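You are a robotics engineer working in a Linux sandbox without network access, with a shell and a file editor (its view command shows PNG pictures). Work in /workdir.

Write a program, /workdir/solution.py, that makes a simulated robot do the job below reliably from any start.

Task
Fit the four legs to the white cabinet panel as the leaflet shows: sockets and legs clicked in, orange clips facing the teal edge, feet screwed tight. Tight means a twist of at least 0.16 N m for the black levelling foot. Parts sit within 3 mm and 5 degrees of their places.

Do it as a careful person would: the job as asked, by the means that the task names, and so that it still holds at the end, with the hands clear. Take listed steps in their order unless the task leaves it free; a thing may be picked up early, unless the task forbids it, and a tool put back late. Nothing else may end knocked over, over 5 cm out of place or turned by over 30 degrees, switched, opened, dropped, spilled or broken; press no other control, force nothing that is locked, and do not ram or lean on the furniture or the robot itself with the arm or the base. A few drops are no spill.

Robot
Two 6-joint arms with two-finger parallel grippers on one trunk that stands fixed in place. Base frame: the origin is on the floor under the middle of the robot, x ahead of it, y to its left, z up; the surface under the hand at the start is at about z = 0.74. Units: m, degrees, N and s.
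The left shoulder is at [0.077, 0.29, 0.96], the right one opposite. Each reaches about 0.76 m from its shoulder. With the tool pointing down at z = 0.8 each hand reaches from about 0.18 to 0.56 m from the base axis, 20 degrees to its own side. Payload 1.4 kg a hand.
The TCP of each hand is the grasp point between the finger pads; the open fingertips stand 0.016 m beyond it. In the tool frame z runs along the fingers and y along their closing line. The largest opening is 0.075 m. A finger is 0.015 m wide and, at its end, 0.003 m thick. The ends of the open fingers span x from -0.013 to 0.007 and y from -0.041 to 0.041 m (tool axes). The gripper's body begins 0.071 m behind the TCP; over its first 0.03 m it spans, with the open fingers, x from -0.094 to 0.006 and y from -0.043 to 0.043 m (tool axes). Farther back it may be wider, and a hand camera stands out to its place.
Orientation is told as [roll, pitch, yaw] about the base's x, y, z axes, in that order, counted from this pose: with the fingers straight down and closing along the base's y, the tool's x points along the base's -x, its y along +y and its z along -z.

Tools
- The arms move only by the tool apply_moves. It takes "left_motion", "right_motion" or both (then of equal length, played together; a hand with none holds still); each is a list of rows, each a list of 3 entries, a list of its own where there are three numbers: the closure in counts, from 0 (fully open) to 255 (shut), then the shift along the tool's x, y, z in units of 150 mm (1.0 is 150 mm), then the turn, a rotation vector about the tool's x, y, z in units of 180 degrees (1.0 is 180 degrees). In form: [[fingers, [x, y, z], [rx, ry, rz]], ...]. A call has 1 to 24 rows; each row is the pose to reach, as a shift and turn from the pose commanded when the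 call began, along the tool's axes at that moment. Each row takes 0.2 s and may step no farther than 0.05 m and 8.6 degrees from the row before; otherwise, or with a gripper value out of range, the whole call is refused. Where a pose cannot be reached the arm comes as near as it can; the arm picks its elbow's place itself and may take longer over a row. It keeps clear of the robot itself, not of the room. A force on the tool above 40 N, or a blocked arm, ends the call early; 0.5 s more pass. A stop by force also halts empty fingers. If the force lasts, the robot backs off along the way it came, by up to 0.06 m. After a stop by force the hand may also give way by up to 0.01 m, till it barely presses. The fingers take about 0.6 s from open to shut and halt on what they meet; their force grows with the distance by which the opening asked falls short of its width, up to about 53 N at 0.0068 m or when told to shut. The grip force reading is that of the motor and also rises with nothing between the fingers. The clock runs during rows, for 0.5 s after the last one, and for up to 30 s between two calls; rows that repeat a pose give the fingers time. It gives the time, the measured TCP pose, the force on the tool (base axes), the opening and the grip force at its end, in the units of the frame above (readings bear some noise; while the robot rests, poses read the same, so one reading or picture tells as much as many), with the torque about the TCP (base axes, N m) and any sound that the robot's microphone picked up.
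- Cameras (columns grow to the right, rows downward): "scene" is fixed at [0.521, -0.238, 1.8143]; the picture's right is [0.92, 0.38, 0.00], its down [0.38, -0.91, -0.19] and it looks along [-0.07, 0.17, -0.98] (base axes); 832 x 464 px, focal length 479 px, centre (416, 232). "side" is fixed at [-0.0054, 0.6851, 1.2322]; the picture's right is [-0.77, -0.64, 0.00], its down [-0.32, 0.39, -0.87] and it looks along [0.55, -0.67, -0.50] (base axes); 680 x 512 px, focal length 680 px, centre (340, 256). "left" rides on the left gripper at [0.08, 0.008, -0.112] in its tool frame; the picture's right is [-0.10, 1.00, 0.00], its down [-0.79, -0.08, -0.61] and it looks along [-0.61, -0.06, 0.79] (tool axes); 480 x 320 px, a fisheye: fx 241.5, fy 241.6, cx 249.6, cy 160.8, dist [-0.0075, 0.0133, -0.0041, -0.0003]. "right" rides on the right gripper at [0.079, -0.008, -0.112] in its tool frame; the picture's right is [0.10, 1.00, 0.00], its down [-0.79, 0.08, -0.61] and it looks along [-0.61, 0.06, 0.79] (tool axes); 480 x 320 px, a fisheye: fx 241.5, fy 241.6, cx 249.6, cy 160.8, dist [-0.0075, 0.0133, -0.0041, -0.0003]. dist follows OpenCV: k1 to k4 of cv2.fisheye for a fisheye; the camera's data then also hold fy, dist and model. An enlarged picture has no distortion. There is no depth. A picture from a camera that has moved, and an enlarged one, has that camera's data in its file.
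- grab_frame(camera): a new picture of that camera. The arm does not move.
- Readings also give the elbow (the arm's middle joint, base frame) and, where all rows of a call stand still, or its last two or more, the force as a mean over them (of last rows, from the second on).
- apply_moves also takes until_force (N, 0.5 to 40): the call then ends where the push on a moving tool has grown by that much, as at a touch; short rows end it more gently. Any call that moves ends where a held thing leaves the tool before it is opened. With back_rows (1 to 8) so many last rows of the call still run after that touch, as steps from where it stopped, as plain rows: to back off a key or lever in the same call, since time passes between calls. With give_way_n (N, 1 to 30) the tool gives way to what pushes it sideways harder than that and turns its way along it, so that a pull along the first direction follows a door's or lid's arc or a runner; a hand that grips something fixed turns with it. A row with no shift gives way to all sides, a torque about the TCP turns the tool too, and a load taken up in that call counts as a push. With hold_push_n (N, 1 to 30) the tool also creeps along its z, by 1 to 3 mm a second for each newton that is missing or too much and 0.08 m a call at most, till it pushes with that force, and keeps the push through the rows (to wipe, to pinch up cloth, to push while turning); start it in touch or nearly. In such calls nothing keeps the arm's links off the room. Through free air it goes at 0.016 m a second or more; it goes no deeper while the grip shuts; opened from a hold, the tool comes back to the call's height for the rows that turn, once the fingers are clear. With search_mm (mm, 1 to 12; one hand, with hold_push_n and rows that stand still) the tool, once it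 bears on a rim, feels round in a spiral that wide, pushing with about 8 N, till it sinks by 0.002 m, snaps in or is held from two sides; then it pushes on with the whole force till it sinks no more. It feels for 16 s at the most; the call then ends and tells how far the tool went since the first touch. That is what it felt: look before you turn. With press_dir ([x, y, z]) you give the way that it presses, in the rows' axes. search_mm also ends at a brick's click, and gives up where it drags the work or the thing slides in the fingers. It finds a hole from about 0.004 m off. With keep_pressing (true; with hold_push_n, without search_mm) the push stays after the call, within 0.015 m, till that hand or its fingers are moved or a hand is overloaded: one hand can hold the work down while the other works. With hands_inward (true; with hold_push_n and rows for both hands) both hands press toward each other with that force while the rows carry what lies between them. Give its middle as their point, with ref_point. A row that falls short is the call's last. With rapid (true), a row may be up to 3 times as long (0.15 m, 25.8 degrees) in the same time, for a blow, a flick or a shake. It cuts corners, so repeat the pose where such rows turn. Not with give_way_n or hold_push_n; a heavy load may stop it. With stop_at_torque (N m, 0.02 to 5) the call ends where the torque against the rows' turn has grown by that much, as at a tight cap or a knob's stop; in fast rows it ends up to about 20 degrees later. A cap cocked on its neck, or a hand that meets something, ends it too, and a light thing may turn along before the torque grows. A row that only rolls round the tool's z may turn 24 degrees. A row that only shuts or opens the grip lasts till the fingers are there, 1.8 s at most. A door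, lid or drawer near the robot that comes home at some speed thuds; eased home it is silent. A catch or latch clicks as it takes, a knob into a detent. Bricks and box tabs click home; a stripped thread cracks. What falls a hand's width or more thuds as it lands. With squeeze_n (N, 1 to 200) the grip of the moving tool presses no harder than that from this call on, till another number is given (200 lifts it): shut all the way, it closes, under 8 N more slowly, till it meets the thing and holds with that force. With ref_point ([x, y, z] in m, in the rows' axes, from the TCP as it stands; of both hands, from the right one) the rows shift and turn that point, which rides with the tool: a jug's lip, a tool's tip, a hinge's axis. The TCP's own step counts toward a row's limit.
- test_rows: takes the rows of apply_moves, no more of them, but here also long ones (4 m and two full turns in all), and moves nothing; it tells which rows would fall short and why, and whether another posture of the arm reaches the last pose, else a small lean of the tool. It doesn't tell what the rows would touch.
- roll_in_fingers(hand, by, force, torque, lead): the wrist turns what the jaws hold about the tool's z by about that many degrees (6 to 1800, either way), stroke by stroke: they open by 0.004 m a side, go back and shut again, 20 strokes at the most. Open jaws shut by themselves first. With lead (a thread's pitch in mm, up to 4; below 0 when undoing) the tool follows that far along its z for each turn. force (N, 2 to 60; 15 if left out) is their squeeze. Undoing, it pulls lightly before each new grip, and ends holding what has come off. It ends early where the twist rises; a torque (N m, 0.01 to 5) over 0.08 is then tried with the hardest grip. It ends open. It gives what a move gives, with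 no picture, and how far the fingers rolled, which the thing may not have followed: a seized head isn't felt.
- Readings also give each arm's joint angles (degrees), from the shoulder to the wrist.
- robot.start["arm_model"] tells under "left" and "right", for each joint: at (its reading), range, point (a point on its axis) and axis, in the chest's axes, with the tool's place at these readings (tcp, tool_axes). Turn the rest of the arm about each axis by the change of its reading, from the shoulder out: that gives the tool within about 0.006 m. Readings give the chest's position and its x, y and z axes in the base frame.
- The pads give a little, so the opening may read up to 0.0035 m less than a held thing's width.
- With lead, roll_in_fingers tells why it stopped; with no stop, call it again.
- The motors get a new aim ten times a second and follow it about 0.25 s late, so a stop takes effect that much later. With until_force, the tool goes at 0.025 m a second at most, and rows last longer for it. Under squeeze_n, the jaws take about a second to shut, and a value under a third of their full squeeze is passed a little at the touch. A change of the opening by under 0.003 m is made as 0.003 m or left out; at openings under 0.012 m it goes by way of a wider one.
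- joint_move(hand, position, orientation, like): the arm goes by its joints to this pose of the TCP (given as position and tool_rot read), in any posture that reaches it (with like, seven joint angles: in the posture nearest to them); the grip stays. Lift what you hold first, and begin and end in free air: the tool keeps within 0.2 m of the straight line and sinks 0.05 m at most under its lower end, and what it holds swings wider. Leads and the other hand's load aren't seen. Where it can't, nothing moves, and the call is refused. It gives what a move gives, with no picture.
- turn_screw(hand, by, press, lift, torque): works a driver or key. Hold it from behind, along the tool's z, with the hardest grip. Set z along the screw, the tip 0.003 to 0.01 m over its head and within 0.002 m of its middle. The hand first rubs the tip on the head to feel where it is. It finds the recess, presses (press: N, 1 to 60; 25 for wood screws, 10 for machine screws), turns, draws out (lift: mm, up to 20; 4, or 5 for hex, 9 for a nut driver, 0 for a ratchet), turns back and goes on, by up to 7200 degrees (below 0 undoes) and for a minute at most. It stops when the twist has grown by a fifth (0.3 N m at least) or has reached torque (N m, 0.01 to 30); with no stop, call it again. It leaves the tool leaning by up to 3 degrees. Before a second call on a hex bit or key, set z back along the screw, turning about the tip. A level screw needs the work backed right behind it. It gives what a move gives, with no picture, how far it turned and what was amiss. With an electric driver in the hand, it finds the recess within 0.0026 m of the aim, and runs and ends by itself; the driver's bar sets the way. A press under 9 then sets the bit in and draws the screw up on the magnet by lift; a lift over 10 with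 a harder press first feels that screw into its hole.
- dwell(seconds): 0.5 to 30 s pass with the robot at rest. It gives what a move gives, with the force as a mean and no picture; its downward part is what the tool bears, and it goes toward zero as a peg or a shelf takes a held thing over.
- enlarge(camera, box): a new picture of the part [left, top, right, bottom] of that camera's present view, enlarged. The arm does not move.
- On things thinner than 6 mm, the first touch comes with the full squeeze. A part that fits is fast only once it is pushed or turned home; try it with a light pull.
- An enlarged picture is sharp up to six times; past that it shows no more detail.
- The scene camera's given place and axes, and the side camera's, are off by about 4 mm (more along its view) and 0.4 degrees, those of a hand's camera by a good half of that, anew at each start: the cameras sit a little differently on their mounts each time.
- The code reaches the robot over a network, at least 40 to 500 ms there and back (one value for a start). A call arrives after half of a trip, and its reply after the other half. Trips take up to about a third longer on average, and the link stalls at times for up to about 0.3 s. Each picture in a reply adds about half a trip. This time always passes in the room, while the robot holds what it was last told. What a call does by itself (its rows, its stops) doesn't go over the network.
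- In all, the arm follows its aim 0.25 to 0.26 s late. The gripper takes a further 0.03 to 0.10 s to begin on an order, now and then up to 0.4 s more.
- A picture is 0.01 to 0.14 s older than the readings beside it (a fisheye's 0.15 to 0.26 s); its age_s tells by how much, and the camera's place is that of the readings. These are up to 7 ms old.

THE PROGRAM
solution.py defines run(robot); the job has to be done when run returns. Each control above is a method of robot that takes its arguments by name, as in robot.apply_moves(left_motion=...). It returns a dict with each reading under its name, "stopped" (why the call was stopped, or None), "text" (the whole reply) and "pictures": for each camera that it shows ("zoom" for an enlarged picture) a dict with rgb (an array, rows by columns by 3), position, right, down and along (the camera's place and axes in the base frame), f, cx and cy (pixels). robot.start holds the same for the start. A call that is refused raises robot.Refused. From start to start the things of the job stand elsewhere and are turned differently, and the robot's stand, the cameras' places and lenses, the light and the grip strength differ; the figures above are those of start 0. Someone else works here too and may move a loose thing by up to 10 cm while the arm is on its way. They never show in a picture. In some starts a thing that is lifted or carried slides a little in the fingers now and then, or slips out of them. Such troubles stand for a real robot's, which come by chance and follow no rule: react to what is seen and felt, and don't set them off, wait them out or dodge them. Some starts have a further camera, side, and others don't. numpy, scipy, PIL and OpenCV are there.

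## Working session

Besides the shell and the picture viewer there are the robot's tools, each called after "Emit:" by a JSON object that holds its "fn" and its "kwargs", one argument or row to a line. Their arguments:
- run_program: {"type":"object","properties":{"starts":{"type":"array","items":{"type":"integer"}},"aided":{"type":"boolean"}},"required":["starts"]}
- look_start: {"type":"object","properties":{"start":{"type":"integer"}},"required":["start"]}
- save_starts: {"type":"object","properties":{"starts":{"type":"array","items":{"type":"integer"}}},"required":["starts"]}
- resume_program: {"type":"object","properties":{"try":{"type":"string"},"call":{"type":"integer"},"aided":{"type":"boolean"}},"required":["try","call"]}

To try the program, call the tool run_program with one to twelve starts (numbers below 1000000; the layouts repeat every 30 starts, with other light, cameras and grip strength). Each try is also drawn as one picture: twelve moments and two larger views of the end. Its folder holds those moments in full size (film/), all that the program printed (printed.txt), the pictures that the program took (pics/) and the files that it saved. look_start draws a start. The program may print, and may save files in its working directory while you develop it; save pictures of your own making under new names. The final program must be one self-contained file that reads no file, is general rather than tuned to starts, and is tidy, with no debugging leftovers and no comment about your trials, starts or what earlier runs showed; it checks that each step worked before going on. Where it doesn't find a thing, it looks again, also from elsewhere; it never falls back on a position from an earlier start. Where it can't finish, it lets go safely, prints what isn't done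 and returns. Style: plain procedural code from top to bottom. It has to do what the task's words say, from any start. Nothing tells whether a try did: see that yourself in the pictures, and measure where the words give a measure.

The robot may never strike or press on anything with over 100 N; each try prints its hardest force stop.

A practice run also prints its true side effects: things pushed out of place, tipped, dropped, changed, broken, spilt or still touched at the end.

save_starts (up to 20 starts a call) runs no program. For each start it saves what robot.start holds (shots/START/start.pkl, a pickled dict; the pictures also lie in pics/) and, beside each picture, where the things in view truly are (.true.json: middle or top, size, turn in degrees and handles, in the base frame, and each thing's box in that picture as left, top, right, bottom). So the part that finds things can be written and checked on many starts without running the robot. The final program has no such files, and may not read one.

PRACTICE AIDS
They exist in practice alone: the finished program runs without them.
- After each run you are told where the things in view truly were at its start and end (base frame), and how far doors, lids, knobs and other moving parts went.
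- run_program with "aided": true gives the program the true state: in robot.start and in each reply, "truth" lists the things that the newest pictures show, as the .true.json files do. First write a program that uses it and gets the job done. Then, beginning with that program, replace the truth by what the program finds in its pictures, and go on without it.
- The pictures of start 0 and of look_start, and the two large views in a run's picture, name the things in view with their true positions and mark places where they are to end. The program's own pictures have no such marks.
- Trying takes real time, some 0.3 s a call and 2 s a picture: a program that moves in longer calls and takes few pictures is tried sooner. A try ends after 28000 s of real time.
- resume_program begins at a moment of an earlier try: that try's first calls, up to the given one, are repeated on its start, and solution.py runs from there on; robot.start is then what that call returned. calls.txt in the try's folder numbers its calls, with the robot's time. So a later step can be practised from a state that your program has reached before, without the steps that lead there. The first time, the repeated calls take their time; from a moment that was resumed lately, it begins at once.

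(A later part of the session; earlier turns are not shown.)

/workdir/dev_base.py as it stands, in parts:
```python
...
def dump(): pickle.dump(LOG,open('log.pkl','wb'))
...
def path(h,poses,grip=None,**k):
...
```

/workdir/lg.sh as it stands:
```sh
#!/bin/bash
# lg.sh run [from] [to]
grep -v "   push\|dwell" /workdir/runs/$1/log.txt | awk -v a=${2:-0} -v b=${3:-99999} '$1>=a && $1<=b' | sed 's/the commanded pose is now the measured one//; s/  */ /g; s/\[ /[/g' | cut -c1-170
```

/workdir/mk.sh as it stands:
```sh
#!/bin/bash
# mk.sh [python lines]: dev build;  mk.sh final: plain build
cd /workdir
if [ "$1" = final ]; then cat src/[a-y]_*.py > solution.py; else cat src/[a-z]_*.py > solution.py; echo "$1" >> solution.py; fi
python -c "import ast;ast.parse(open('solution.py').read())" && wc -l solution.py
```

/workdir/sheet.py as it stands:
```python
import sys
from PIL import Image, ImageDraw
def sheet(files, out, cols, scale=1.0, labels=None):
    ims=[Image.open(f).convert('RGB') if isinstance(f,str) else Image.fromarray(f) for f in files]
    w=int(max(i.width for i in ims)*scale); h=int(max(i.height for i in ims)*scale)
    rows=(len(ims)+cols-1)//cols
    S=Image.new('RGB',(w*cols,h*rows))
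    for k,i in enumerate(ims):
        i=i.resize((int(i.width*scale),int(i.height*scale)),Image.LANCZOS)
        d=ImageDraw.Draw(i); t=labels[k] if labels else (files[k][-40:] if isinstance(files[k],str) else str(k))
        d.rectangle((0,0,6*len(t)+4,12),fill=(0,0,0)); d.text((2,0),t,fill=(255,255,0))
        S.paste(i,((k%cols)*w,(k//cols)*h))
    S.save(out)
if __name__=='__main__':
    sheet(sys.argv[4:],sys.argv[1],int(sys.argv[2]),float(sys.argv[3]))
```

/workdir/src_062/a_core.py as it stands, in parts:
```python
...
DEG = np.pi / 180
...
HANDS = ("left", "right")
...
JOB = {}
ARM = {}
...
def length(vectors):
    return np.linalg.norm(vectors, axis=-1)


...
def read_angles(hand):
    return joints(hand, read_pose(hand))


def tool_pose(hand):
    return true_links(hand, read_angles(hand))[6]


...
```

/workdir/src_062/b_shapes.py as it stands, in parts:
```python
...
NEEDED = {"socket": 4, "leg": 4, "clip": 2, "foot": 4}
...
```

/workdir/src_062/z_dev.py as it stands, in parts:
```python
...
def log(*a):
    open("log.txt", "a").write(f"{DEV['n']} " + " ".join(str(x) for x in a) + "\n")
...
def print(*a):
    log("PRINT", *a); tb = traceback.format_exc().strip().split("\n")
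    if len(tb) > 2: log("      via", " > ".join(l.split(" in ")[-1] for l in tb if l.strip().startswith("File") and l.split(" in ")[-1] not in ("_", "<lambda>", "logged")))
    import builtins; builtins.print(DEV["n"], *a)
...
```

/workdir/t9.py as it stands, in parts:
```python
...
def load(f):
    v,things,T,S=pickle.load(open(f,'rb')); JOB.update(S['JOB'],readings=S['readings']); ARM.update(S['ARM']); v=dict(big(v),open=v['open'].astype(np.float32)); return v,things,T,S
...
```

View /workdir/v/a.png

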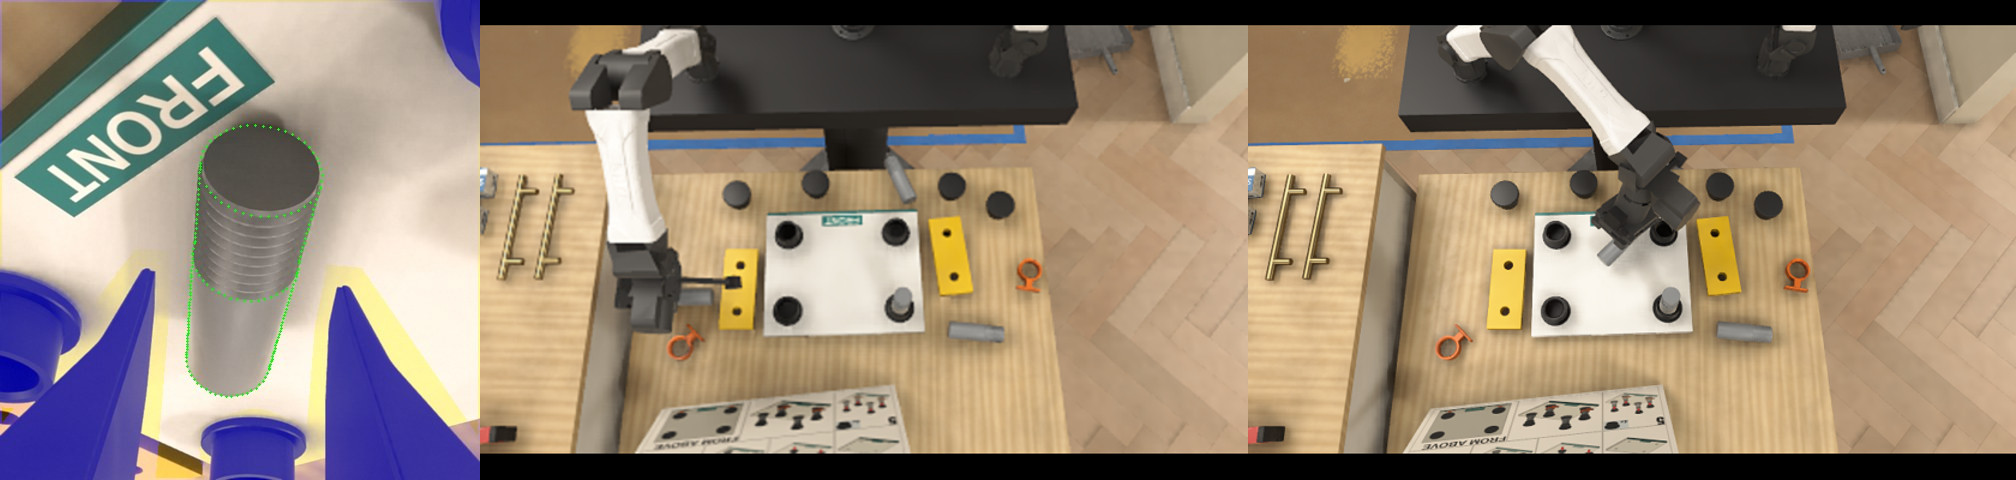

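```bash
cd /workdir; ls runs/063_start228 | grep -E "_02[3-9]|_03[0-2]"; ls runs/063_start228/film; sed -n 252,286p runs/063_start228/calls.txt | tr '\n' ';'; python sheet.py v/a.png 3 1 runs/063_start228/z_0249_hand.jpg runs/063_start228/z_0252_hand.jpg runs/063_start228/z_0254_hole.jpg runs/063_start228/z_0291_hand.jpg runs/063_start228/z_0323_hand.jpg runs/063_start228/z_0324_hole.jpg
```

```text
s_0234.pkl
s_0303.pkl
state_0234.pkl
state_0303.pkl
z_0234_survey.jpg
z_0239_at.jpg
z_0239_at.pkl
z_0249_hand.jpg
z_0249_hand.pkl
z_0252_hand.jpg
z_0252_hand.pkl
z_0254_hole.jpg
z_0254_hole.pkl
z_0291_hand.jpg
z_0291_hand.pkl
z_0303_survey.jpg
z_0307_at.jpg
z_0307_at.pkl
z_0319_hand.jpg
z_0319_hand.pkl
z_0323_hand.jpg
z_0323_hand.pkl
z_0324_hole.jpg
z_0324_hole.pkl
00_0s.png
01_77s.png
02_210s.png
03_374s.png
04_612s.png
05_800s.png
06_1116s.png
07_1414s.png
08_1709s.png
09_1955s.png
10_2332s.png
11_2384s.png
252 462.3 s enlarge;253 463.1 s enlarge;254 463.4 s enlarge;255 465.2 s apply_moves;256 466.9 s apply_moves;257 468.4 s apply_moves;258 470.1 s apply_moves;259 471.6 s apply_moves;260 472.9 s apply_moves;261 474.6 s apply_moves;262 476.3 s apply_moves;263 478.0 s apply_moves;264 479.7 s apply_moves;265 481.4 s apply_moves;266 483.1 s apply_moves;267 484.8 s apply_moves;268 486.4 s apply_moves;269 488.2 s apply_moves;270 489.9 s apply_moves;271 491.4 s apply_moves;272 492.7 s apply_moves;273 494.5 s apply_moves;274 496.2 s apply_moves;275 497.9 s apply_moves;276 499.6 s apply_moves;277 501.1 s apply_moves;278 502.8 s apply_moves;279 504.3 s apply_moves;280 505.6 s apply_moves;281 507.3 s apply_moves;282 508.5 s apply_moves;283 509.4 s joint_move;284 510.5 s apply_moves;285 512.4 s apply_moves;286 518.2 s apply_moves;
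```

View /workdir/v/a.png

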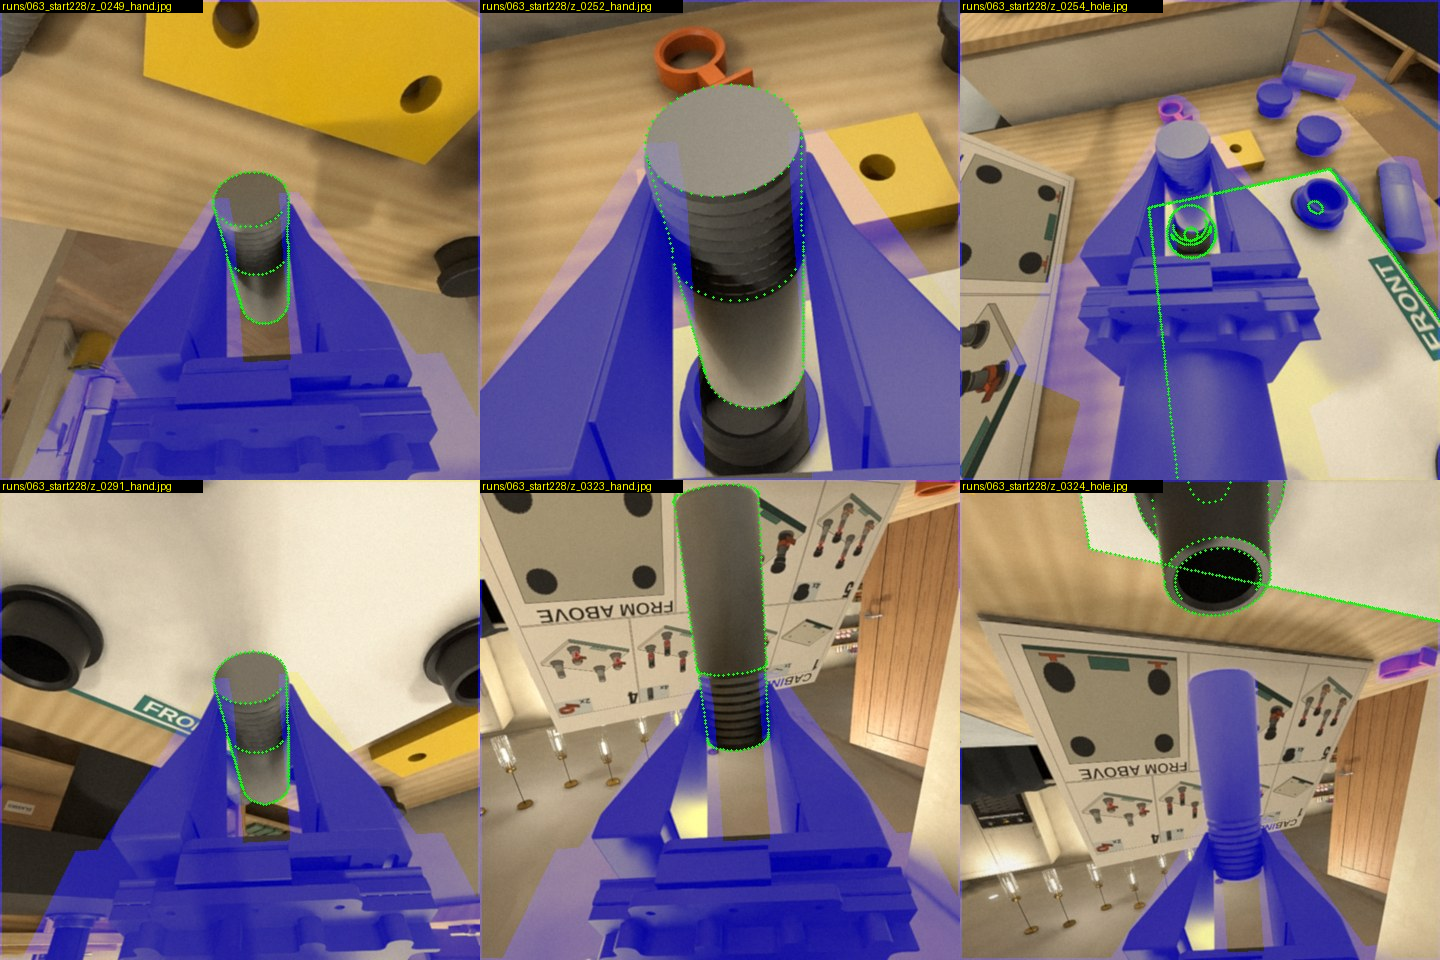

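```bash
cd /workdir; ./mk.sh "DEV.update(resume='/workdir/runs/063_start228/z_0254_hole.pkl')
def script():
    r = ask('dwell', seconds=0.5); log({k: v for k, v in r.items() if k.startswith('left_')})
    log(tool_pose('left')[:3, 3] * 1000, read_angles('left') / DEG, (held_part('left')['pose'][:3, 3] - seat('leg', 1)[:3, 3]) * 1000)
    w = scene_view(); p = project(w, np.array([0.56, 0.06, 0.8])); v = scene_view([p[0] - 90, p[1] - 70, p[0] + 90, p[1] + 70]); Image.fromarray(v['rgb'].astype(np.uint8)).save('a_scene.png')
    log([t for t in DEV['truth'] if 'leg' in t['name'] or 'panel' in t['name']])
    hand_view('left', outline(held_part('left')), 40); Image.fromarray(DEV['view']['rgb'].astype(np.uint8)).save('a_hand.png')
    tools = viewpoints('right', np.array([(0.57, -0.04, 0.8), (0.57, 0.05, 0.78)]), 8)
    joint_move('right', np.array([-20, -10, 130, 10, 30, 0]) * DEG)
    Image.fromarray(hand_view('right', np.array([(0.57, -0.08, 0.88), (0.57, 0.25, 0.75)]), 20)['rgb'].astype(np.uint8)).save('a_other.png')
DEV['script'] = script"
```

```text
2305 solution.py
```

Emit:
{"fn": "resume_program", "kwargs": {
  "try": "063_start228",
  "call": 279,
  "aided": true
}}

```text
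start 228: the program ran to its end; ended at 509 s after 6 calls; force stops 0; side effects: leg tube is still touched; picture: runs/064_start228/film.png
truly, at the start (base frame, m): white cabinet panel middle [0.502, 0.07, 0.749], turned -90.0 degrees; orange plinth clip middle [0.736, 0.304, 0.748], turned -101.0 degrees; orange plinth clip middle [0.567, -0.26, 0.748], turned -160.0 degrees; black leg socket middle [0.327, 0.121, 0.76], turned -68.0 degrees; grey cabinet leg middle [0.537, 0.377, 0.756], turned 25.0 degrees; black levelling foot middle [0.404, 0.29, 0.757], turned -105.0 degrees; black leg socket middle [0.488, -0.242, 0.76], turned -5.0 degrees; grey cabinet leg middle [0.34, -0.021, 0.756], turned 149.0 degrees; black levelling foot middle [0.373, -0.138, 0.757], turned -69.0 degrees; black leg socket middle [0.58, 0.287, 0.764], turned -90.0 degrees; grey cabinet leg middle [0.655, 0.287, 0.756], turned -33.0 degrees; black levelling foot middle [0.336, 0.395, 0.757], turned 152.0 degrees; black leg socket middle [0.672, -0.246, 0.76], turned 54.0 degrees; grey cabinet leg middle [0.309, -0.265, 0.756], turned -46.0 degrees; black levelling foot middle [0.398, -0.23, 0.757], turned -88.0 degrees; shelf pin box middle [0.374, -0.568, 0.903], turned -86.0 degrees
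truly, at the end (base frame, m): white cabinet panel middle [0.501, 0.071, 0.749], turned -90.0 degrees; orange plinth clip middle [0.736, 0.304, 0.748], turned -101.0 degrees; orange plinth clip middle [0.567, -0.26, 0.748], turned -160.0 degrees; black leg socket middle [0.429, -0.035, 0.766], turned -83.0 degrees; grey cabinet leg middle [0.572, -0.032, 0.837], turned 80.0 degrees; black levelling foot middle [0.404, 0.29, 0.757], turned -105.0 degrees; black leg socket middle [0.579, -0.034, 0.767], turned 91.0 degrees; grey cabinet leg middle [0.337, -0.02, 0.756], turned 149.0 degrees; black levelling foot middle [0.373, -0.138, 0.757], turned -69.0 degrees; black leg socket middle [0.579, 0.176, 0.766], turned 106.0 degrees; grey cabinet leg middle [0.655, 0.287, 0.756], turned -33.0 degrees; black levelling foot middle [0.336, 0.395, 0.757], turned 152.0 degrees; black leg socket middle [0.429, 0.175, 0.767], turned 174.0 degrees; grey cabinet leg middle [0.309, -0.265, 0.756], turned -46.0 degrees; black levelling foot middle [0.398, -0.23, 0.757], turned -88.0 degrees; shelf pin box middle [0.374, -0.568, 0.903], turned -86.0 degrees
```

```bash
cd /workdir; R=runs/$(ls runs | tail -1); cut -c1-1800 $R/log.txt; python sheet.py v/a.png 3 1 $R/a_*.png
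```

```text
255 {'left_position': [0.5672, -0.0298, 0.8695], 'left_tool_rot': [-37.9, 74.7, 41.9], 'left_wrist_force': [5.1, -0.1, 6.2], 'left_mean force': [3.88, -0.05, 7.24], 'left_torque': [0.01, 0.04, 0.0], 'left_finger_gap': 0.031, 'left_gripper_force': 57.0, 'left_joint angles': [16.6, 84.2, 0.0, 33.8, 31.0, 14.0, 112.3], 'left_elbow': [0.3311, 0.219, 0.9871]}
255 [569.1 -27.6 856.8] [ -16.6   84.1   34.    30.8   75.9 -112.4] [ 6.2 -4.1 11.8]
257 [{'name': 'white cabinet panel', 'centre': [0.501, 0.071, 0.749], 'size': [0.3, 0.246, 0.018], 'yaw': -90.0, 'tilt': 0, 'foot_top_z': [0.74, 0.758]}, {'name': 'black leg socket', 'centre': [0.429, -0.035, 0.766], 'size': [0.056, 0.056, 0.04], 'yaw': -83.0, 'tilt': 0, 'foot_top_z': [0.746, 0.786]}, {'name': 'grey cabinet leg', 'centre': [0.572, -0.032, 0.837], 'size': [0.032, 0.032, 0.1], 'yaw': 80.0, 'tilt': 4, 'foot_top_z': [0.785, 0.888]}, {'name': 'black leg socket', 'centre': [0.579, -0.034, 0.767], 'size': [0.056, 0.056, 0.04], 'yaw': 91.0, 'tilt': 1, 'foot_top_z': [0.746, 0.788]}, {'name': 'grey cabinet leg', 'centre': [0.337, -0.02, 0.756], 'size': [0.032, 0.032, 0.1], 'yaw': 149.0, 'tilt': 90, 'foot_top_z': [0.737, 0.775]}, {'name': 'black leg socket', 'centre': [0.579, 0.176, 0.766], 'size': [0.056, 0.056, 0.04], 'yaw': 106.0, 'tilt': 0, 'foot_top_z': [0.746, 0.786]}, {'name': 'grey cabinet leg', 'centre': [0.655, 0.287, 0.756], 'size': [0.032, 0.032, 0.1], 'yaw': -33.0, 'tilt': 90, 'foot_top_z': [0.737, 0.775]}, {'name': 'black leg socket', 'centre': [0.429, 0.175, 0.767], 'size': [0.056, 0.056, 0.04], 'yaw': 174.0, 'tilt': 1, 'foot_top_z': [0.746, 0.787]}, {'name': 'grey cabinet leg', 'centre': [0.309, -0.265, 0.756], 'size': [0.032, 0.032, 0.1], 'yaw': -46.0, 'tilt': 90, 'foot_top_z': [0.74, 0.772]}]
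260 END t 351
```

View /workdir/v/a.png

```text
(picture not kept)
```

```bash
cd /workdir; cat > t65.py <<'EOF'
from offl import *
import re,os
np.set_printoptions(precision=0,suppress=True)
rows=[]
for R in sorted(glob.glob('runs/058_*')+glob.glob('runs/063_*')+glob.glob('runs/052_*')):
    L=open(R+'/log.txt').read().split('\n'); step=None
    for i,l in enumerate(L):
        if 'STEP' in l: step=re.findall(r"'(\w+)'",l)[:1]
        if ' at_hole' in l and i>1 and any('in_hand' in x for x in L[i-3:i]):
            n=int(l.split()[0]); k=i+1; ev=''
            while k<len(L) and not any(w in L[k] for w in('survey','at_hole','in_hand','PRINT','at_clip')):
                if 'enters' in L[k]: ev+='E' if 'True' in L[k] else 'e'
                if 'sinks' in L[k]: ev+='S' if 'True' in L[k] else 's'
                k+=1
            f=f'{R}/z_{n:04d}_hole.pkl'
            if not os.path.exists(f): continue
            v,things,T,S=pickle.load(open(f,'rb')); JOB.update(S['JOB'],readings=S['readings']); ARM.update(S['ARM'])
            hs=[h for h in HANDS if ARM[h]['held']]
            if not hs: continue
            h=hs[0]; q=read_angles(h)/DEG; moved=np.array([float(x) for x in re.findall(r'moved \[(.*?)\]',l)[0].split()])
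            ih=[x for x in L[i-3:i] if 'in_hand' in x][-1]; e=re.findall(r'err\[(.*?)\]',ih); e=np.array([float(x) for x in e[0].split()]) if e else np.zeros(3)
            tool=tool_pose(h); so=re.findall(r'\| \w+ ([\d.]+) (\d+)',l)
            rows.append((R[5:],n,step[0],h,q,moved,e,ev,np.arccos(-tool[2,2])/DEG,tool[2,0],int(so[0][1]) if so else -1))
pickle.dump(rows,open('t65.pkl','wb'))
for kind in NEEDED:
    r=[x for x in rows if x[2]==kind]; print(kind,len(r),'clean',sum(x[7]=='ES' for x in r))
    for x in r:
        if len(x[7])>3 or length(x[5])>6 or abs(x[6][2])>4.5: print('  ',x[0],x[1],x[3][0],x[4],'mv',x[5],'err',x[6],x[7],f'tilt {x[8]:.0f} xup {x[9]:.1f} outl {x[10]}')
EOF
timeout 560 python t65.py
```

```text
socket 130 clean 117
   052_start203 110 l [-5. 60. 53. 47. 27. 43.] mv [7. 0. 5.] err [6. 1. 6.] eES tilt 38 xup -0.6 outl -1
   052_start208 112 l [-10.  59.  53.  50.  24.  45.] mv [ 2. -1.  1.] err [1. 0. 2.] eeeeES tilt 32 xup -0.5 outl -1
   052_start208 174 l [-38.  49.  72.  41.  23.  48.] mv [-1. -2.  1.] err [-1. -0.  2.] eeeee tilt 31 xup -0.5 outl -1
   058_start247 201 r [ 29.  10. 130.  39. -25. -80.] mv [1. 1. 1.] err [2. 0. 2.] eeES tilt 24 xup -0.4 outl -1
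   063_start228 92 r [ 24.  60.  51.  42. -17. -24.] mv [-2.  2. -0.] err [-3.  0.  0.] eeES tilt 30 xup -0.5 outl -1
   063_start230 94 r [ 19.  58.  54.  56. -30. -62.] mv [-1.  0. -0.] err [-1. -2.  0.] eeES tilt 32 xup -0.5 outl -1
   063_start277 124 r [ 26.  37.  91.  49.  -8. -55.] mv [-0. -0. -1.] err [ 0. -2.  2.] eeeee tilt 8 xup -0.1 outl -1
leg 133 clean 119
   052_start203 297 l [-28.  66.  48.  56. -60. 105.] mv [ 3. -0. -0.] err [  3. -13.  -6.]  tilt 60 xup 0.9 outl -1
   052_start203 326 l [ -6.  39. 109. -37.  20.   3.] mv [5. 4. 2.] err [-10.   4.   7.] eeeee tilt 77 xup -1.0 outl 109
   052_start203 370 l [ 5. 54. 70. 15. 70. 40.] mv [3. 6. 1.] err [2. 7. 0.] ES tilt 77 xup -1.0 outl 84
   052_start203 475 l [  8.  53.  82.  65.  64. -77.] mv [-6.  4.  0.] err [-4.  4. -3.] ES tilt 67 xup 0.9 outl 5
   052_start208 443 l [-44.  51.  87.  67. -66.  66.] mv [-6.  4. -0.] err [-3.  6. -2.] ES tilt 67 xup 0.9 outl 21
   058_start210 343 l [-59.  53.  87.  72. -71.  66.] mv [-3. -3. -1.] err [-1.  0. -6.] ES tilt 74 xup 1.0 outl 1
   058_start210 387 r [ 50.   2. 153. -38.  55.  26.] mv [ 0. -0. -0.] err [-1. -0.  1.] eeES tilt 75 xup -1.0 outl 73
   058_start212 355 l [-61.  22. 135. -26. -82. -37.] mv [ 0. -7. -2.] err [ 0. -6. -3.] ES tilt 85 xup -1.0 outl 54
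   058_start214 405 l [ -2.  42. 102.  48.  67. -79.] mv [-1.  4. -1.] err [-1.  1. -6.] ES tilt 67 xup 0.9 outl 3
   058_start216 429 l [ -4.   3. 150. -16.  70.  45.] mv [-2. -1. -1.] err [-2. -1.  0.] eeES tilt 75 xup -1.0 outl 80
   058_start219 471 l [-39.  40.  87.  62. -46.  78.] mv [-1. -2.  0.] err [-0. -2. -5.] ES tilt 44 xup 0.7 outl 25
   058_start221 277 r [ 39.  46.  86.  38.  58. -98.] mv [-1.  1. -0.] err [ 1.  2. -5.] ES tilt 60 xup 0.9 outl 37
   058_start221 380 r [ -3.  49. 100.  73. -72.  50.] mv [ 2. -3. -1.] err [ 3. -1. -5.] ES tilt 76 xup 1.0 outl 1
   058_start233 313 l [-29.  68.  46.  57. -60. 105.] mv [ 1. -1.  0.] err [ 2. -3. -5.] ES tilt 60 xup 0.9 outl 35
   058_start247 250 l [-19.  14. 147. -53.  35.  11.] mv [-1. -0. -0.] err [-1. -0. -0.] eeES tilt 75 xup -1.0 outl 92
   063_start223 386 r [ 31.  24. 111.  39.  39. -93.] mv [ 0.  1. -0.] err [ 4. -6. -2.] EseEsEse tilt 42 xup 0.7 outl 26
   063_start224 377 l [ -67.   53.   73.   84.  -81. -109.] mv [-4. -1. -1.] err [-2. -1. -1.] eeeee tilt 84 xup -1.0 outl 64
   063_start228 254 l [ -17.   76.   38.   38.   72. -111.] mv [ 8.  0. -0.] err [ 7. -4. -6.] EsEsEs tilt 73 xup 1.0 outl 12
   063_start228 450 l [-65.  54.  77.  47. -67.  90.] mv [ 2. -1.  0.] err [-1.  1. -5.] ES tilt 68 xup 0.9 outl 37
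   063_start228 517 l [-47.  48.  91.  70. -60.  56.] mv [-2. -2. -0.] err [-1.  0. -3.] EsES tilt 66 xup 0.9 outl 21
   063_start230 258 r [25. 52. 47. 60.  1.  5.] mv [-2.  0. -0.] err [ 0.  1. -2.] EsEsEsEsEs tilt 22 xup -0.4 outl 81
   063_start232 281 r [ -2.  67.  52.  42. -66. 106.] mv [ 1. -1. -1.] err [ 1. -1. -5.] ES tilt 67 xup 0.9 outl 26
   063_start232 352 l [ -9.  50.  86.  43.  67. -97.] mv [-3.  0. -2.] err [-2. -1. -6.] ES tilt 68 xup 0.9 outl 22
   063_start232 455 r [ -4.  49.  87.  56. -66.  75.] mv [-4. -1. -1.] err [-3.  0. -5.] ES tilt 68 xup 0.9 outl 22
clip 58 clean 54
foot 115 clean 110
   052_start203 843 l [-12.  49.  52.  48.  -3.  -5.] mv [ 9. -2.  2.] err [ 3. -2.  6.]  tilt 37 xup -0.6 outl 140
   052_start203 883 l [-13.  50.  49.  50. -10. -14.] mv [ 9. -3.  1.] err [ 3. -4.  5.] eES tilt 38 xup -0.6 outl 123
   058_start212 677 r [ 12.  40.  64.  72.  -9. 102.] mv [ 0.  1. -0.] err [ 0. -3. -7.] ES tilt 7 xup 0.1 outl 84
```

```bash
cd /workdir; python - <<'EOF'
import pickle,glob
last=None
for f in sorted(glob.glob('runs/063_start223/[zs]_*.pkl'),key=lambda f:f.split('/')[-1][2:6]):
    n=int(f.split('/')[-1][2:6])
    if n<540 or n>1125: continue
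    D=pickle.load(open(f,'rb')); T=D[2] if len(D)==4 else D[0]
    c=[(t['centre'][:2],t['yaw']) for t in T if 'clip' in t['name']]
    print(f.split('/')[-1],c)
EOF
./lg.sh 063_start223 554 1115 | grep "plan\|shut\|enters\|!" | head -40
```

```text
z_0546_clip.pkl [([0.442, -0.236], -97.0), ([0.462, -0.026], -95.0)]
s_0554.pkl [([0.442, -0.236], -97.0), ([0.462, -0.026], -95.0)]
z_0559_at.pkl [([0.442, -0.236], -97.0), ([0.462, -0.026], -95.0)]
z_0567_hand.pkl [([0.442, -0.236], -97.0), ([0.462, -0.026], -95.0)]
z_0571_hand.pkl [([0.442, -0.236], -97.0), ([0.462, -0.026], -95.0)]
z_0572_hole.pkl [([0.442, -0.236], -97.0), ([0.462, -0.026], -95.0)]
z_0584_hole.pkl [([0.442, -0.236], -96.0), ([0.461, -0.027], -95.0)]
s_0731.pkl [([0.454, -0.244], 17.0), ([0.463, -0.026], -95.0)]
z_0734_at.pkl [([0.454, -0.244], 17.0), ([0.463, -0.026], -95.0)]
z_0740_hand.pkl [([0.454, -0.244], 17.0), ([0.463, -0.026], -95.0)]
z_0743_hand.pkl [([0.454, -0.244], 17.0), ([0.463, -0.026], -95.0)]
z_0744_hole.pkl [([0.454, -0.244], 17.0), ([0.463, -0.026], -95.0)]
z_0757_hole.pkl [([0.454, -0.244], 17.0), ([0.463, -0.026], -95.0)]
s_0869.pkl [([0.451, -0.243], 16.0), ([0.463, -0.025], -96.0)]
z_0872_at.pkl [([0.451, -0.243], 16.0), ([0.463, -0.025], -96.0)]
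z_0880_hand.pkl [([0.451, -0.243], 16.0), ([0.463, -0.025], -96.0)]
z_0884_hand.pkl [([0.451, -0.243], 16.0), ([0.463, -0.025], -96.0)]
z_0885_hole.pkl [([0.451, -0.243], 16.0), ([0.463, -0.025], -96.0)]
z_0897_hole.pkl [([0.451, -0.243], 16.0), ([0.462, -0.025], -96.0)]
s_0996.pkl [([0.451, -0.243], 16.0), ([0.461, -0.025], -96.0)]
z_1000_at.pkl [([0.451, -0.243], 16.0), ([0.461, -0.025], -96.0)]
z_1006_hand.pkl [([0.451, -0.243], 16.0), ([0.461, -0.025], -96.0)]
z_1009_hand.pkl [([0.451, -0.243], 16.0), ([0.461, -0.025], -96.0)]
z_1010_hole.pkl [([0.451, -0.243], 16.0), ([0.461, -0.025], -96.0)]
z_1020_hole.pkl [([0.45, -0.243], 16.0), ([0.461, -0.025], -96.0)]
s_1113.pkl [([0.45, -0.243], 16.0), ([0.463, -0.026], -96.0)]
z_1116_clip.pkl [([0.45, -0.243], 16.0), ([0.463, -0.026], -96.0)]
z_1119_clip.pkl [([0.45, -0.243], 16.0), ([0.463, -0.026], -96.0)]
554 plan right 1.2 [297.5 9.2 755.1] tilt 0 
564 shut 0.0547 tilt 45
577 enters True [-3.7 -0.5 -10.5] tilt 45
707 ! stopped in row 8 (right hand): the torque grew by the amount asked; 
718 ! stopped in row 4 (right hand): the torque grew by the amount asked; 
731 plan right 0.6 [404.4 -350.1 755.6] tilt 0 
737 shut 0.0545 tilt 30
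750 enters True [-2. 0.4 -10.1] tilt 30
840 ! stopped in row 8 (right hand): the torque grew by the amount asked; 
848 ! stopped in row 7 (right hand): the torque grew by the amount asked; 
857 ! stopped in row 2 (right hand): the torque grew by the amount asked; 
869 plan right 0.4 [322.3 -312. 756.5] tilt 0 
877 shut 0.0547 tilt 7
889 enters True [0.1 -3. -9.3] tilt 7
974 ! stopped in row 8 (right hand): the torque grew by the amount asked; 
983 ! stopped in row 5 (right hand): the torque grew by the amount asked; 
996 plan right 1.1 [374.5 225.7 755.4] tilt 0 
1003 shut 0.0545 tilt 37
1013 enters True [-2.5 0.6 -8.6] tilt 38
1091 ! stopped in row 16 (right hand): the torque grew by the amount asked; 
1100 ! stopped in row 3 (right hand): the torque grew by the amount asked; 
```

```bash
cd /workdir; sed -n '584p;600p;650p;700p;720,731p' runs/063_start223/calls.txt | tr '\n' ';'; ls runs/063_start223/film | tr '\n' ' '; ./lg.sh 063_start223 578 731; ./lg.sh 063_start230 240 345;  ./lg.sh 063_start223 375 440
```

```text
584 1135.7 s enlarge;600 1167.5 s apply_moves;650 1285.6 s apply_moves;700 1400.5 s apply_moves;720 1434.8 s apply_moves;721 1436.5 s apply_moves;722 1437.4 s apply_moves;723 1440.4 s apply_moves;724 1446.0 s apply_moves;725 1447.1 s apply_moves;726 1448.1 s joint_move;727 1448.4 s grab_frame;728 1450.2 s enlarge;729 1450.6 s enlarge;730 1451.0 s enlarge;731 1451.4 s enlarge;00_0s.png 01_102s.png 02_199s.png 03_425s.png 04_678s.png 05_920s.png 06_1327s.png 07_1691s.png 08_2033s.png 09_2397s.png 10_2484s.png 11_2681s.png 578 sinks True [-3.4 0.5 0.3]
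584 at_hole share 1.00 found 40 moved [1.5 1.1 0.2] [0. 0.1 0.1] | foot 0.87 129 top [0.1 1.9 0.6] tilt 1.0
592 stroke 82 z 883.3 T 0.09 F [-5.3 -2.4 1.4]
601 stroke 81 z 883.0 T 0.11 F [-1.5 -1.8 2. ]
608 stroke 82 z 883.3 T 0.06 F [-0.7 -0.8 4.1]
617 stroke 82 z 881.5 T 0.08 F [2.2 1.1 3.9]
624 stroke 82 z 880.6 T -0.02 F [-9.4 -5.1 1.6]
631 stroke 81 z 878.6 T 0.07 F [-3.7 -2. 2.5]
638 stroke 81 z 879.7 T 0.06 F [1. -0.5 2.2]
650 stroke 81 z 875.6 T 0.07 F [-4. -2. 2.4]
661 stroke 81 z 878.7 T 0.07 F [-2.5 -2.4 1.6]
668 stroke 82 z 875.5 T 0.07 F [-4.2 -2.7 2. ]
678 stroke 81 z 876.1 T 0.07 F [1.5 1.5 4.2]
685 stroke 73 z 875.2 T 0.07 F [-2.7 -0.5 2.5]
692 stroke 43 z 873.3 T 0.04 F [2.4 0.1 3.7]
699 stroke 43 z 873.1 T 0.11 F [0. -0.1 2.9]
707 ! stopped in row 8 (right hand): the torque grew by the amount asked; 
708 stroke 13 z 872.3 T 0.05 F [2.3 -0.2 -0.2]
718 ! stopped in row 4 (right hand): the torque grew by the amount asked; 
719 stroke 5 z 876.7 T -0.05 F [1.9 0.9 0.3]
723 turned 1075
731 survey fff panel [539.6 -140.4] 174.5 off [2.6 -1.1 0. ]
731 STEP ('foot', 1) t 1663
731 plan right 0.6 [404.4 -350.1 755.6] tilt 0 
240 survey ccffffllll panel [462.3 23.2] 178.5 off [-1.7 -6.7 0. ]
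240 STEP ('leg', 1) t 522
240 plan right 0.7 [488.7 -295.5 790. ] tilt 1 
244 look_at share 0.73 found 156 moved [-0.9 -3.4 -0.8] 1deg err[-1.5 -3.2 -0.8] tilt 0/0
249 shut 0.031 tilt 23
252 in_hand share 0.99 found 98 moved [0.3 -0.1 -0.8] [0.3 -0.9 -0.1] err[-2.2 -2.4 -0.4] tilt 1/0
257 in_hand share 0.87 found 98 moved [-0.2 0.4 0.6] [-0.3 0.7 0.1] err[0.4 1.4 -1.7] tilt 1/1
257 wide 0.84 126 m43 swing 12 near m42 m40
258 at_hole share 1.00 found 76 moved [-1.5 0. -0. ] [-0.1 0.1 0. ] | socket 1.00 81 top [0.5 0.9 1.7] tilt 1.2
262 enters True [-2.3 -0.1 -4.6] tilt 22
265 sinks False [-2.9 -1. 19.6]
268 enters True [-1.5 -0.6 -4.8] tilt 22
271 sinks False [-4. -1.3 19.7]
274 enters True [-2.7 -1.7 -4.6] tilt 22
277 sinks False [-3.4 -2.5 18.9]
282 enters True [-1.5 -1.7 -4.9] tilt 22
285 sinks False [-1.4 -0.3 18.9]
290 enters True [-1. -0.9 -4.8] tilt 22
293 sinks False [-4. -1.7 19.2]
298 in_hand share 0.85 found 99 moved [0.9 -0. -0.6] [0. 3. -0.] err[0.7 0.6 -2.5] tilt 3/3
298 wide 0.86 129 m46 swing 12 near m35 m40
299 at_hole share 1.00 found 76 moved [-1.1 -1.1 0.1] [-0.2 0.1 -0.1] | socket 1.00 81 top [0.4 0.6 1.3] tilt 1.0
303 enters True [1.4 0.2 -14.5] tilt 25
304 sinks True [2.4 0.5 -2.2]
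311 at_hole share 1.00 found 76 moved [-0.5 -1.2 -0.3] [0. 0.1 -0.2] | leg 0.89 154 top [1.9 3.6 2.9] tilt 4.9
315 ! ['heard: snap']
315 pressed [-2.5 -2.4 -1.3] tilt 30
324 survey ccfffflll panel [462.2 23.1] 178.5 off [-1.8 -6.8 0. ]
324 STEP ('leg', 0) t 702
324 plan left 1.1 [478.6 375.3 754.8] tilt 90 
328 look_at share 0.93 found 156 moved [-0.7 0.1 1.5] 1deg err[-1.3 0.2 0.4] tilt 88/90
332 shut 0.0306 tilt 21
335 in_hand share 1.00 found 62 moved [-0.3 -1.1 1. ] [-0.2 -1. -0.4] err[-1.6 0.1 0.3] tilt 89/90
339 in_hand share 0.85 found 61 moved [-0.7 -0.1 0.4] [-0. -0.7 -0. ] err[-2.3 2.3 -1.9] tilt 1/1
339 wide 0.90 55 m27 swing 1 near m28 m28
341 narrow 1
341 at_hole share 1.00 found 24 moved [-1.6 -0.1 -0.5] [-0. -0. -0.1] | socket 1.00 22 top [0.3 -1.1 0.2] tilt 0.3
344 enters True [-0.2 2.3 -20.7] tilt 69
345 sinks True [-1.7 0.6 -0.7]
376 shut 0.0307 tilt 38
380 in_hand share 0.92 found 36 moved [4.5 0.2 3.1] [-0.6 10. -0.6] err[-0.5 6. -1.9] tilt 79/89
380 wide 0.94 34 m16 swing 11 near m19 m15
385 in_hand share 0.85 found 38 moved [-4.2 0.1 7.7] [0.5 -1.3 0.5] err[4. -6.2 -2.4] tilt 2/12
385 wide 0.82 55 m20 swing 9 near m17 m16
386 at_hole share 0.97 found 31 moved [0.3 0.6 -0.1] [0. -0. 0.1] | socket 0.34 26 top [0.6 -0.3 -0. ] tilt 0.0
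391 enters True [-0.9 0.3 -3.9] tilt 44
394 sinks False [2.1 -2.9 19.7]
400 enters False [-0.6 -0.2 -1.8] tilt 44
405 enters True [-0.2 1.8 -4.3] tilt 44
408 sinks False [2.9 -4.4 19.5]
413 enters True [-0.9 0.4 -3.5] tilt 44
416 sinks False [4.3 -2.7 19.9]
423 enters False [-0.6 0.8 -1.4] tilt 44
428 in_hand share 0.93 found 67 moved [-6.3 -0.1 -3.6] [0.2 -10.2 0.2] err[-0.2 -0. -3.2] tilt 11/10
429 at_hole share 1.00 found 28 moved [-1.3 -0.4 0.1] [-0. 0. -0.2] | socket 0.00 1 top [0. 0. 0.] tilt 0.0
432 enters True [0.6 -1.1 -6.9] tilt 54
433 sinks True [0.9 0.3 -2. ]
440 at_hole share 1.00 found 65 moved [-0.7 0.6 -0.1] [0. -0. 0.1] | leg 0.94 145 top [0.9 -2.9 4.7] tilt 2.4
```

```bash
cd /workdir; python sheet.py v/a.png 2 1.4 runs/063_start223/film/05_920s.png runs/063_start223/film/06_1327s.png runs/063_start223/film/07_1691s.png runs/063_start223/z_0584_hole.jpg
```

```text
(no output)
```

View /workdir/v/a.png

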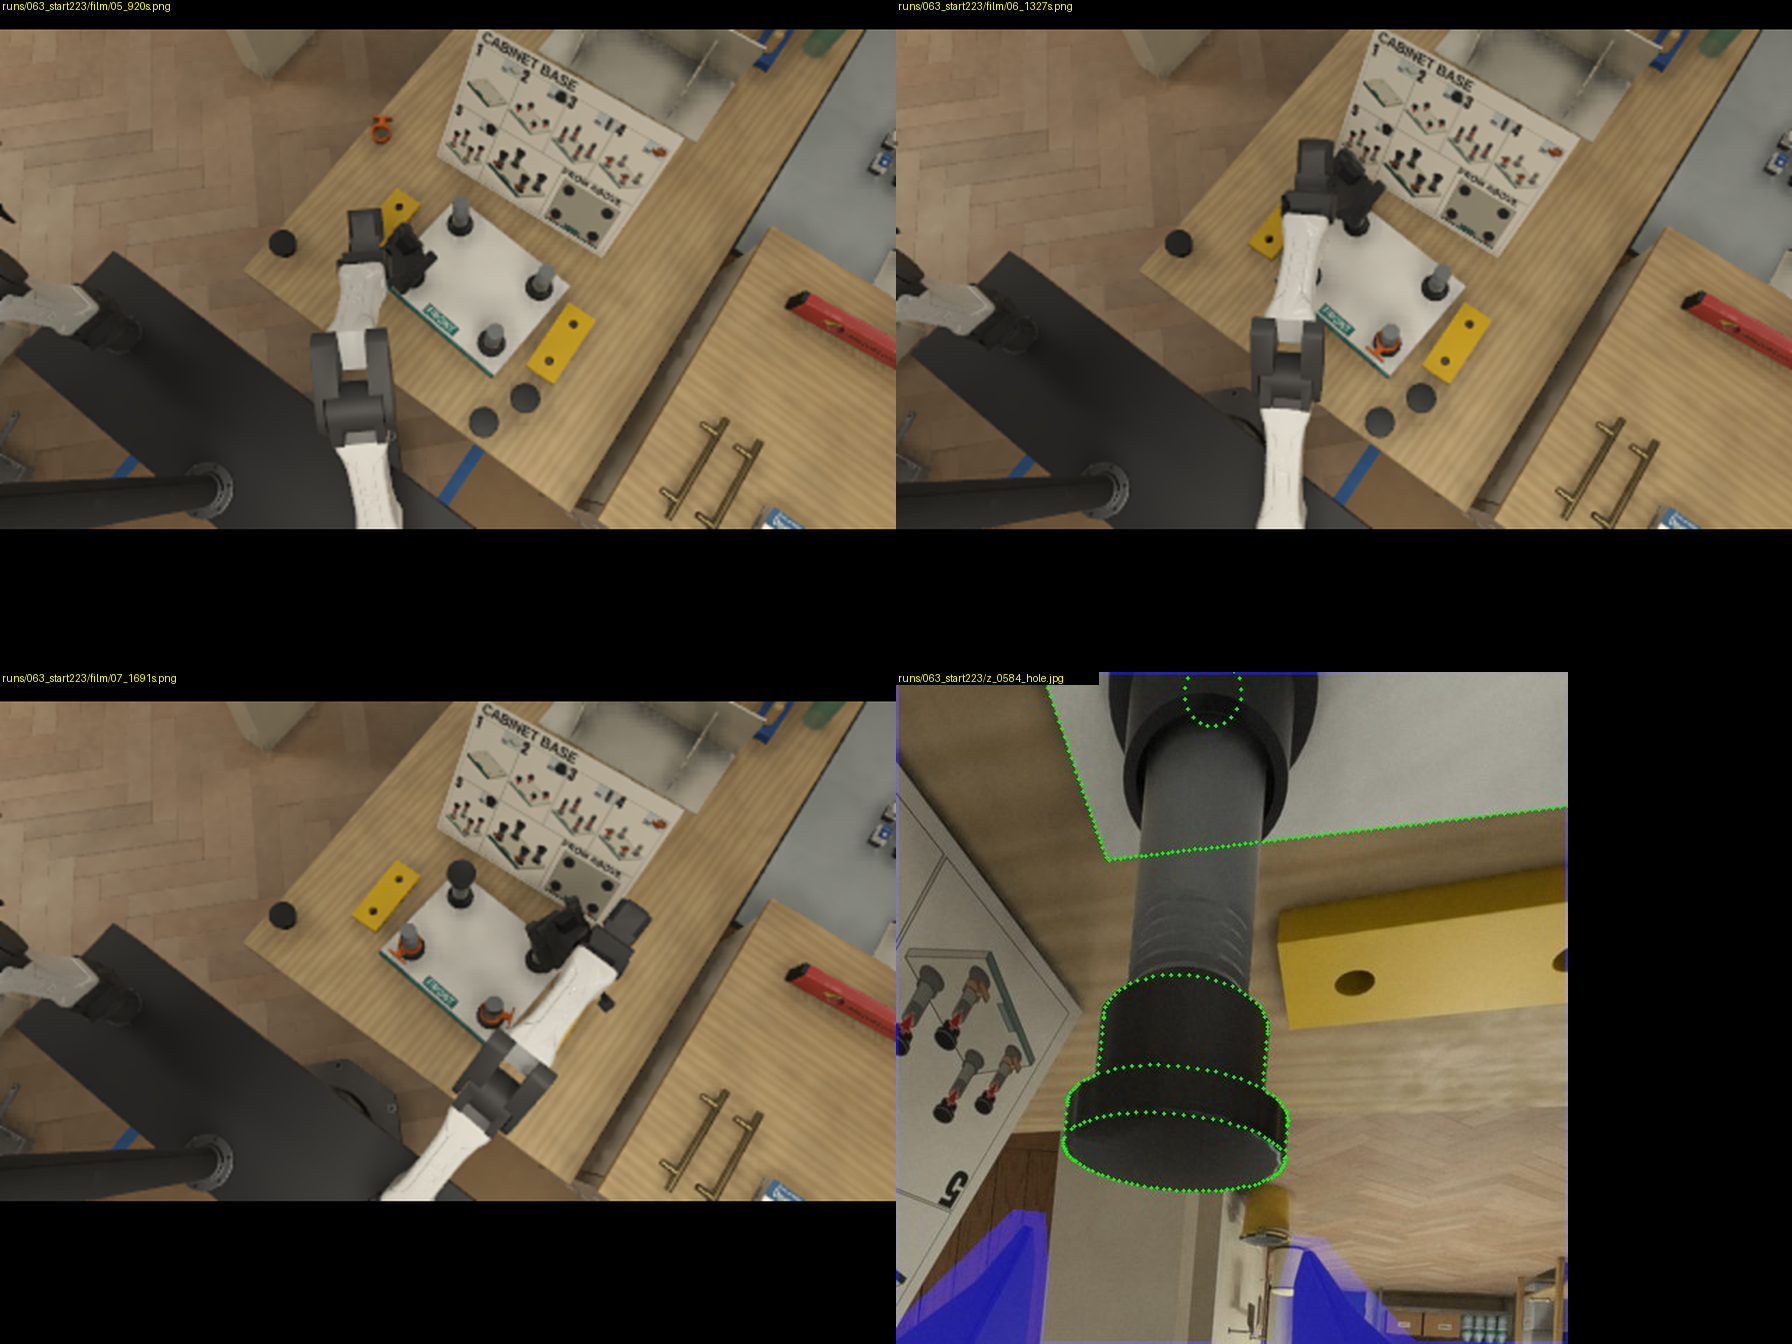

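```bash
cd /workdir; ./mk.sh "DEV.update(resume='/workdir/runs/063_start223/z_0584_hole.pkl')
def script():
    ask('dwell', seconds=0.5); scene_view(); log([(t['centre'], t['yaw']) for t in DEV['truth'] if 'clip' in t['name']])
    joint_move('right', read_angles('right')); ARM['right']['fingers'] = int(round(255 * (1 - 0.072 / FULL_GAP)))
    start = read_angles('right'); log(start / DEG, tool_pose('right')[:3, 3] * 1000)
    pickle.dump((DEV['truth'], state()), open('s_x.pkl', 'wb'))
    way = route('right', start, PARK['right'], gap_of('right'), None, 0.04); log([w / DEG for w in way] if way else None)
    park('right'); scene_view(); log([(t['centre'], t['yaw']) for t in DEV['truth'] if 'clip' in t['name']])
DEV['script'] = script"
```

```text
2303 solution.py
```

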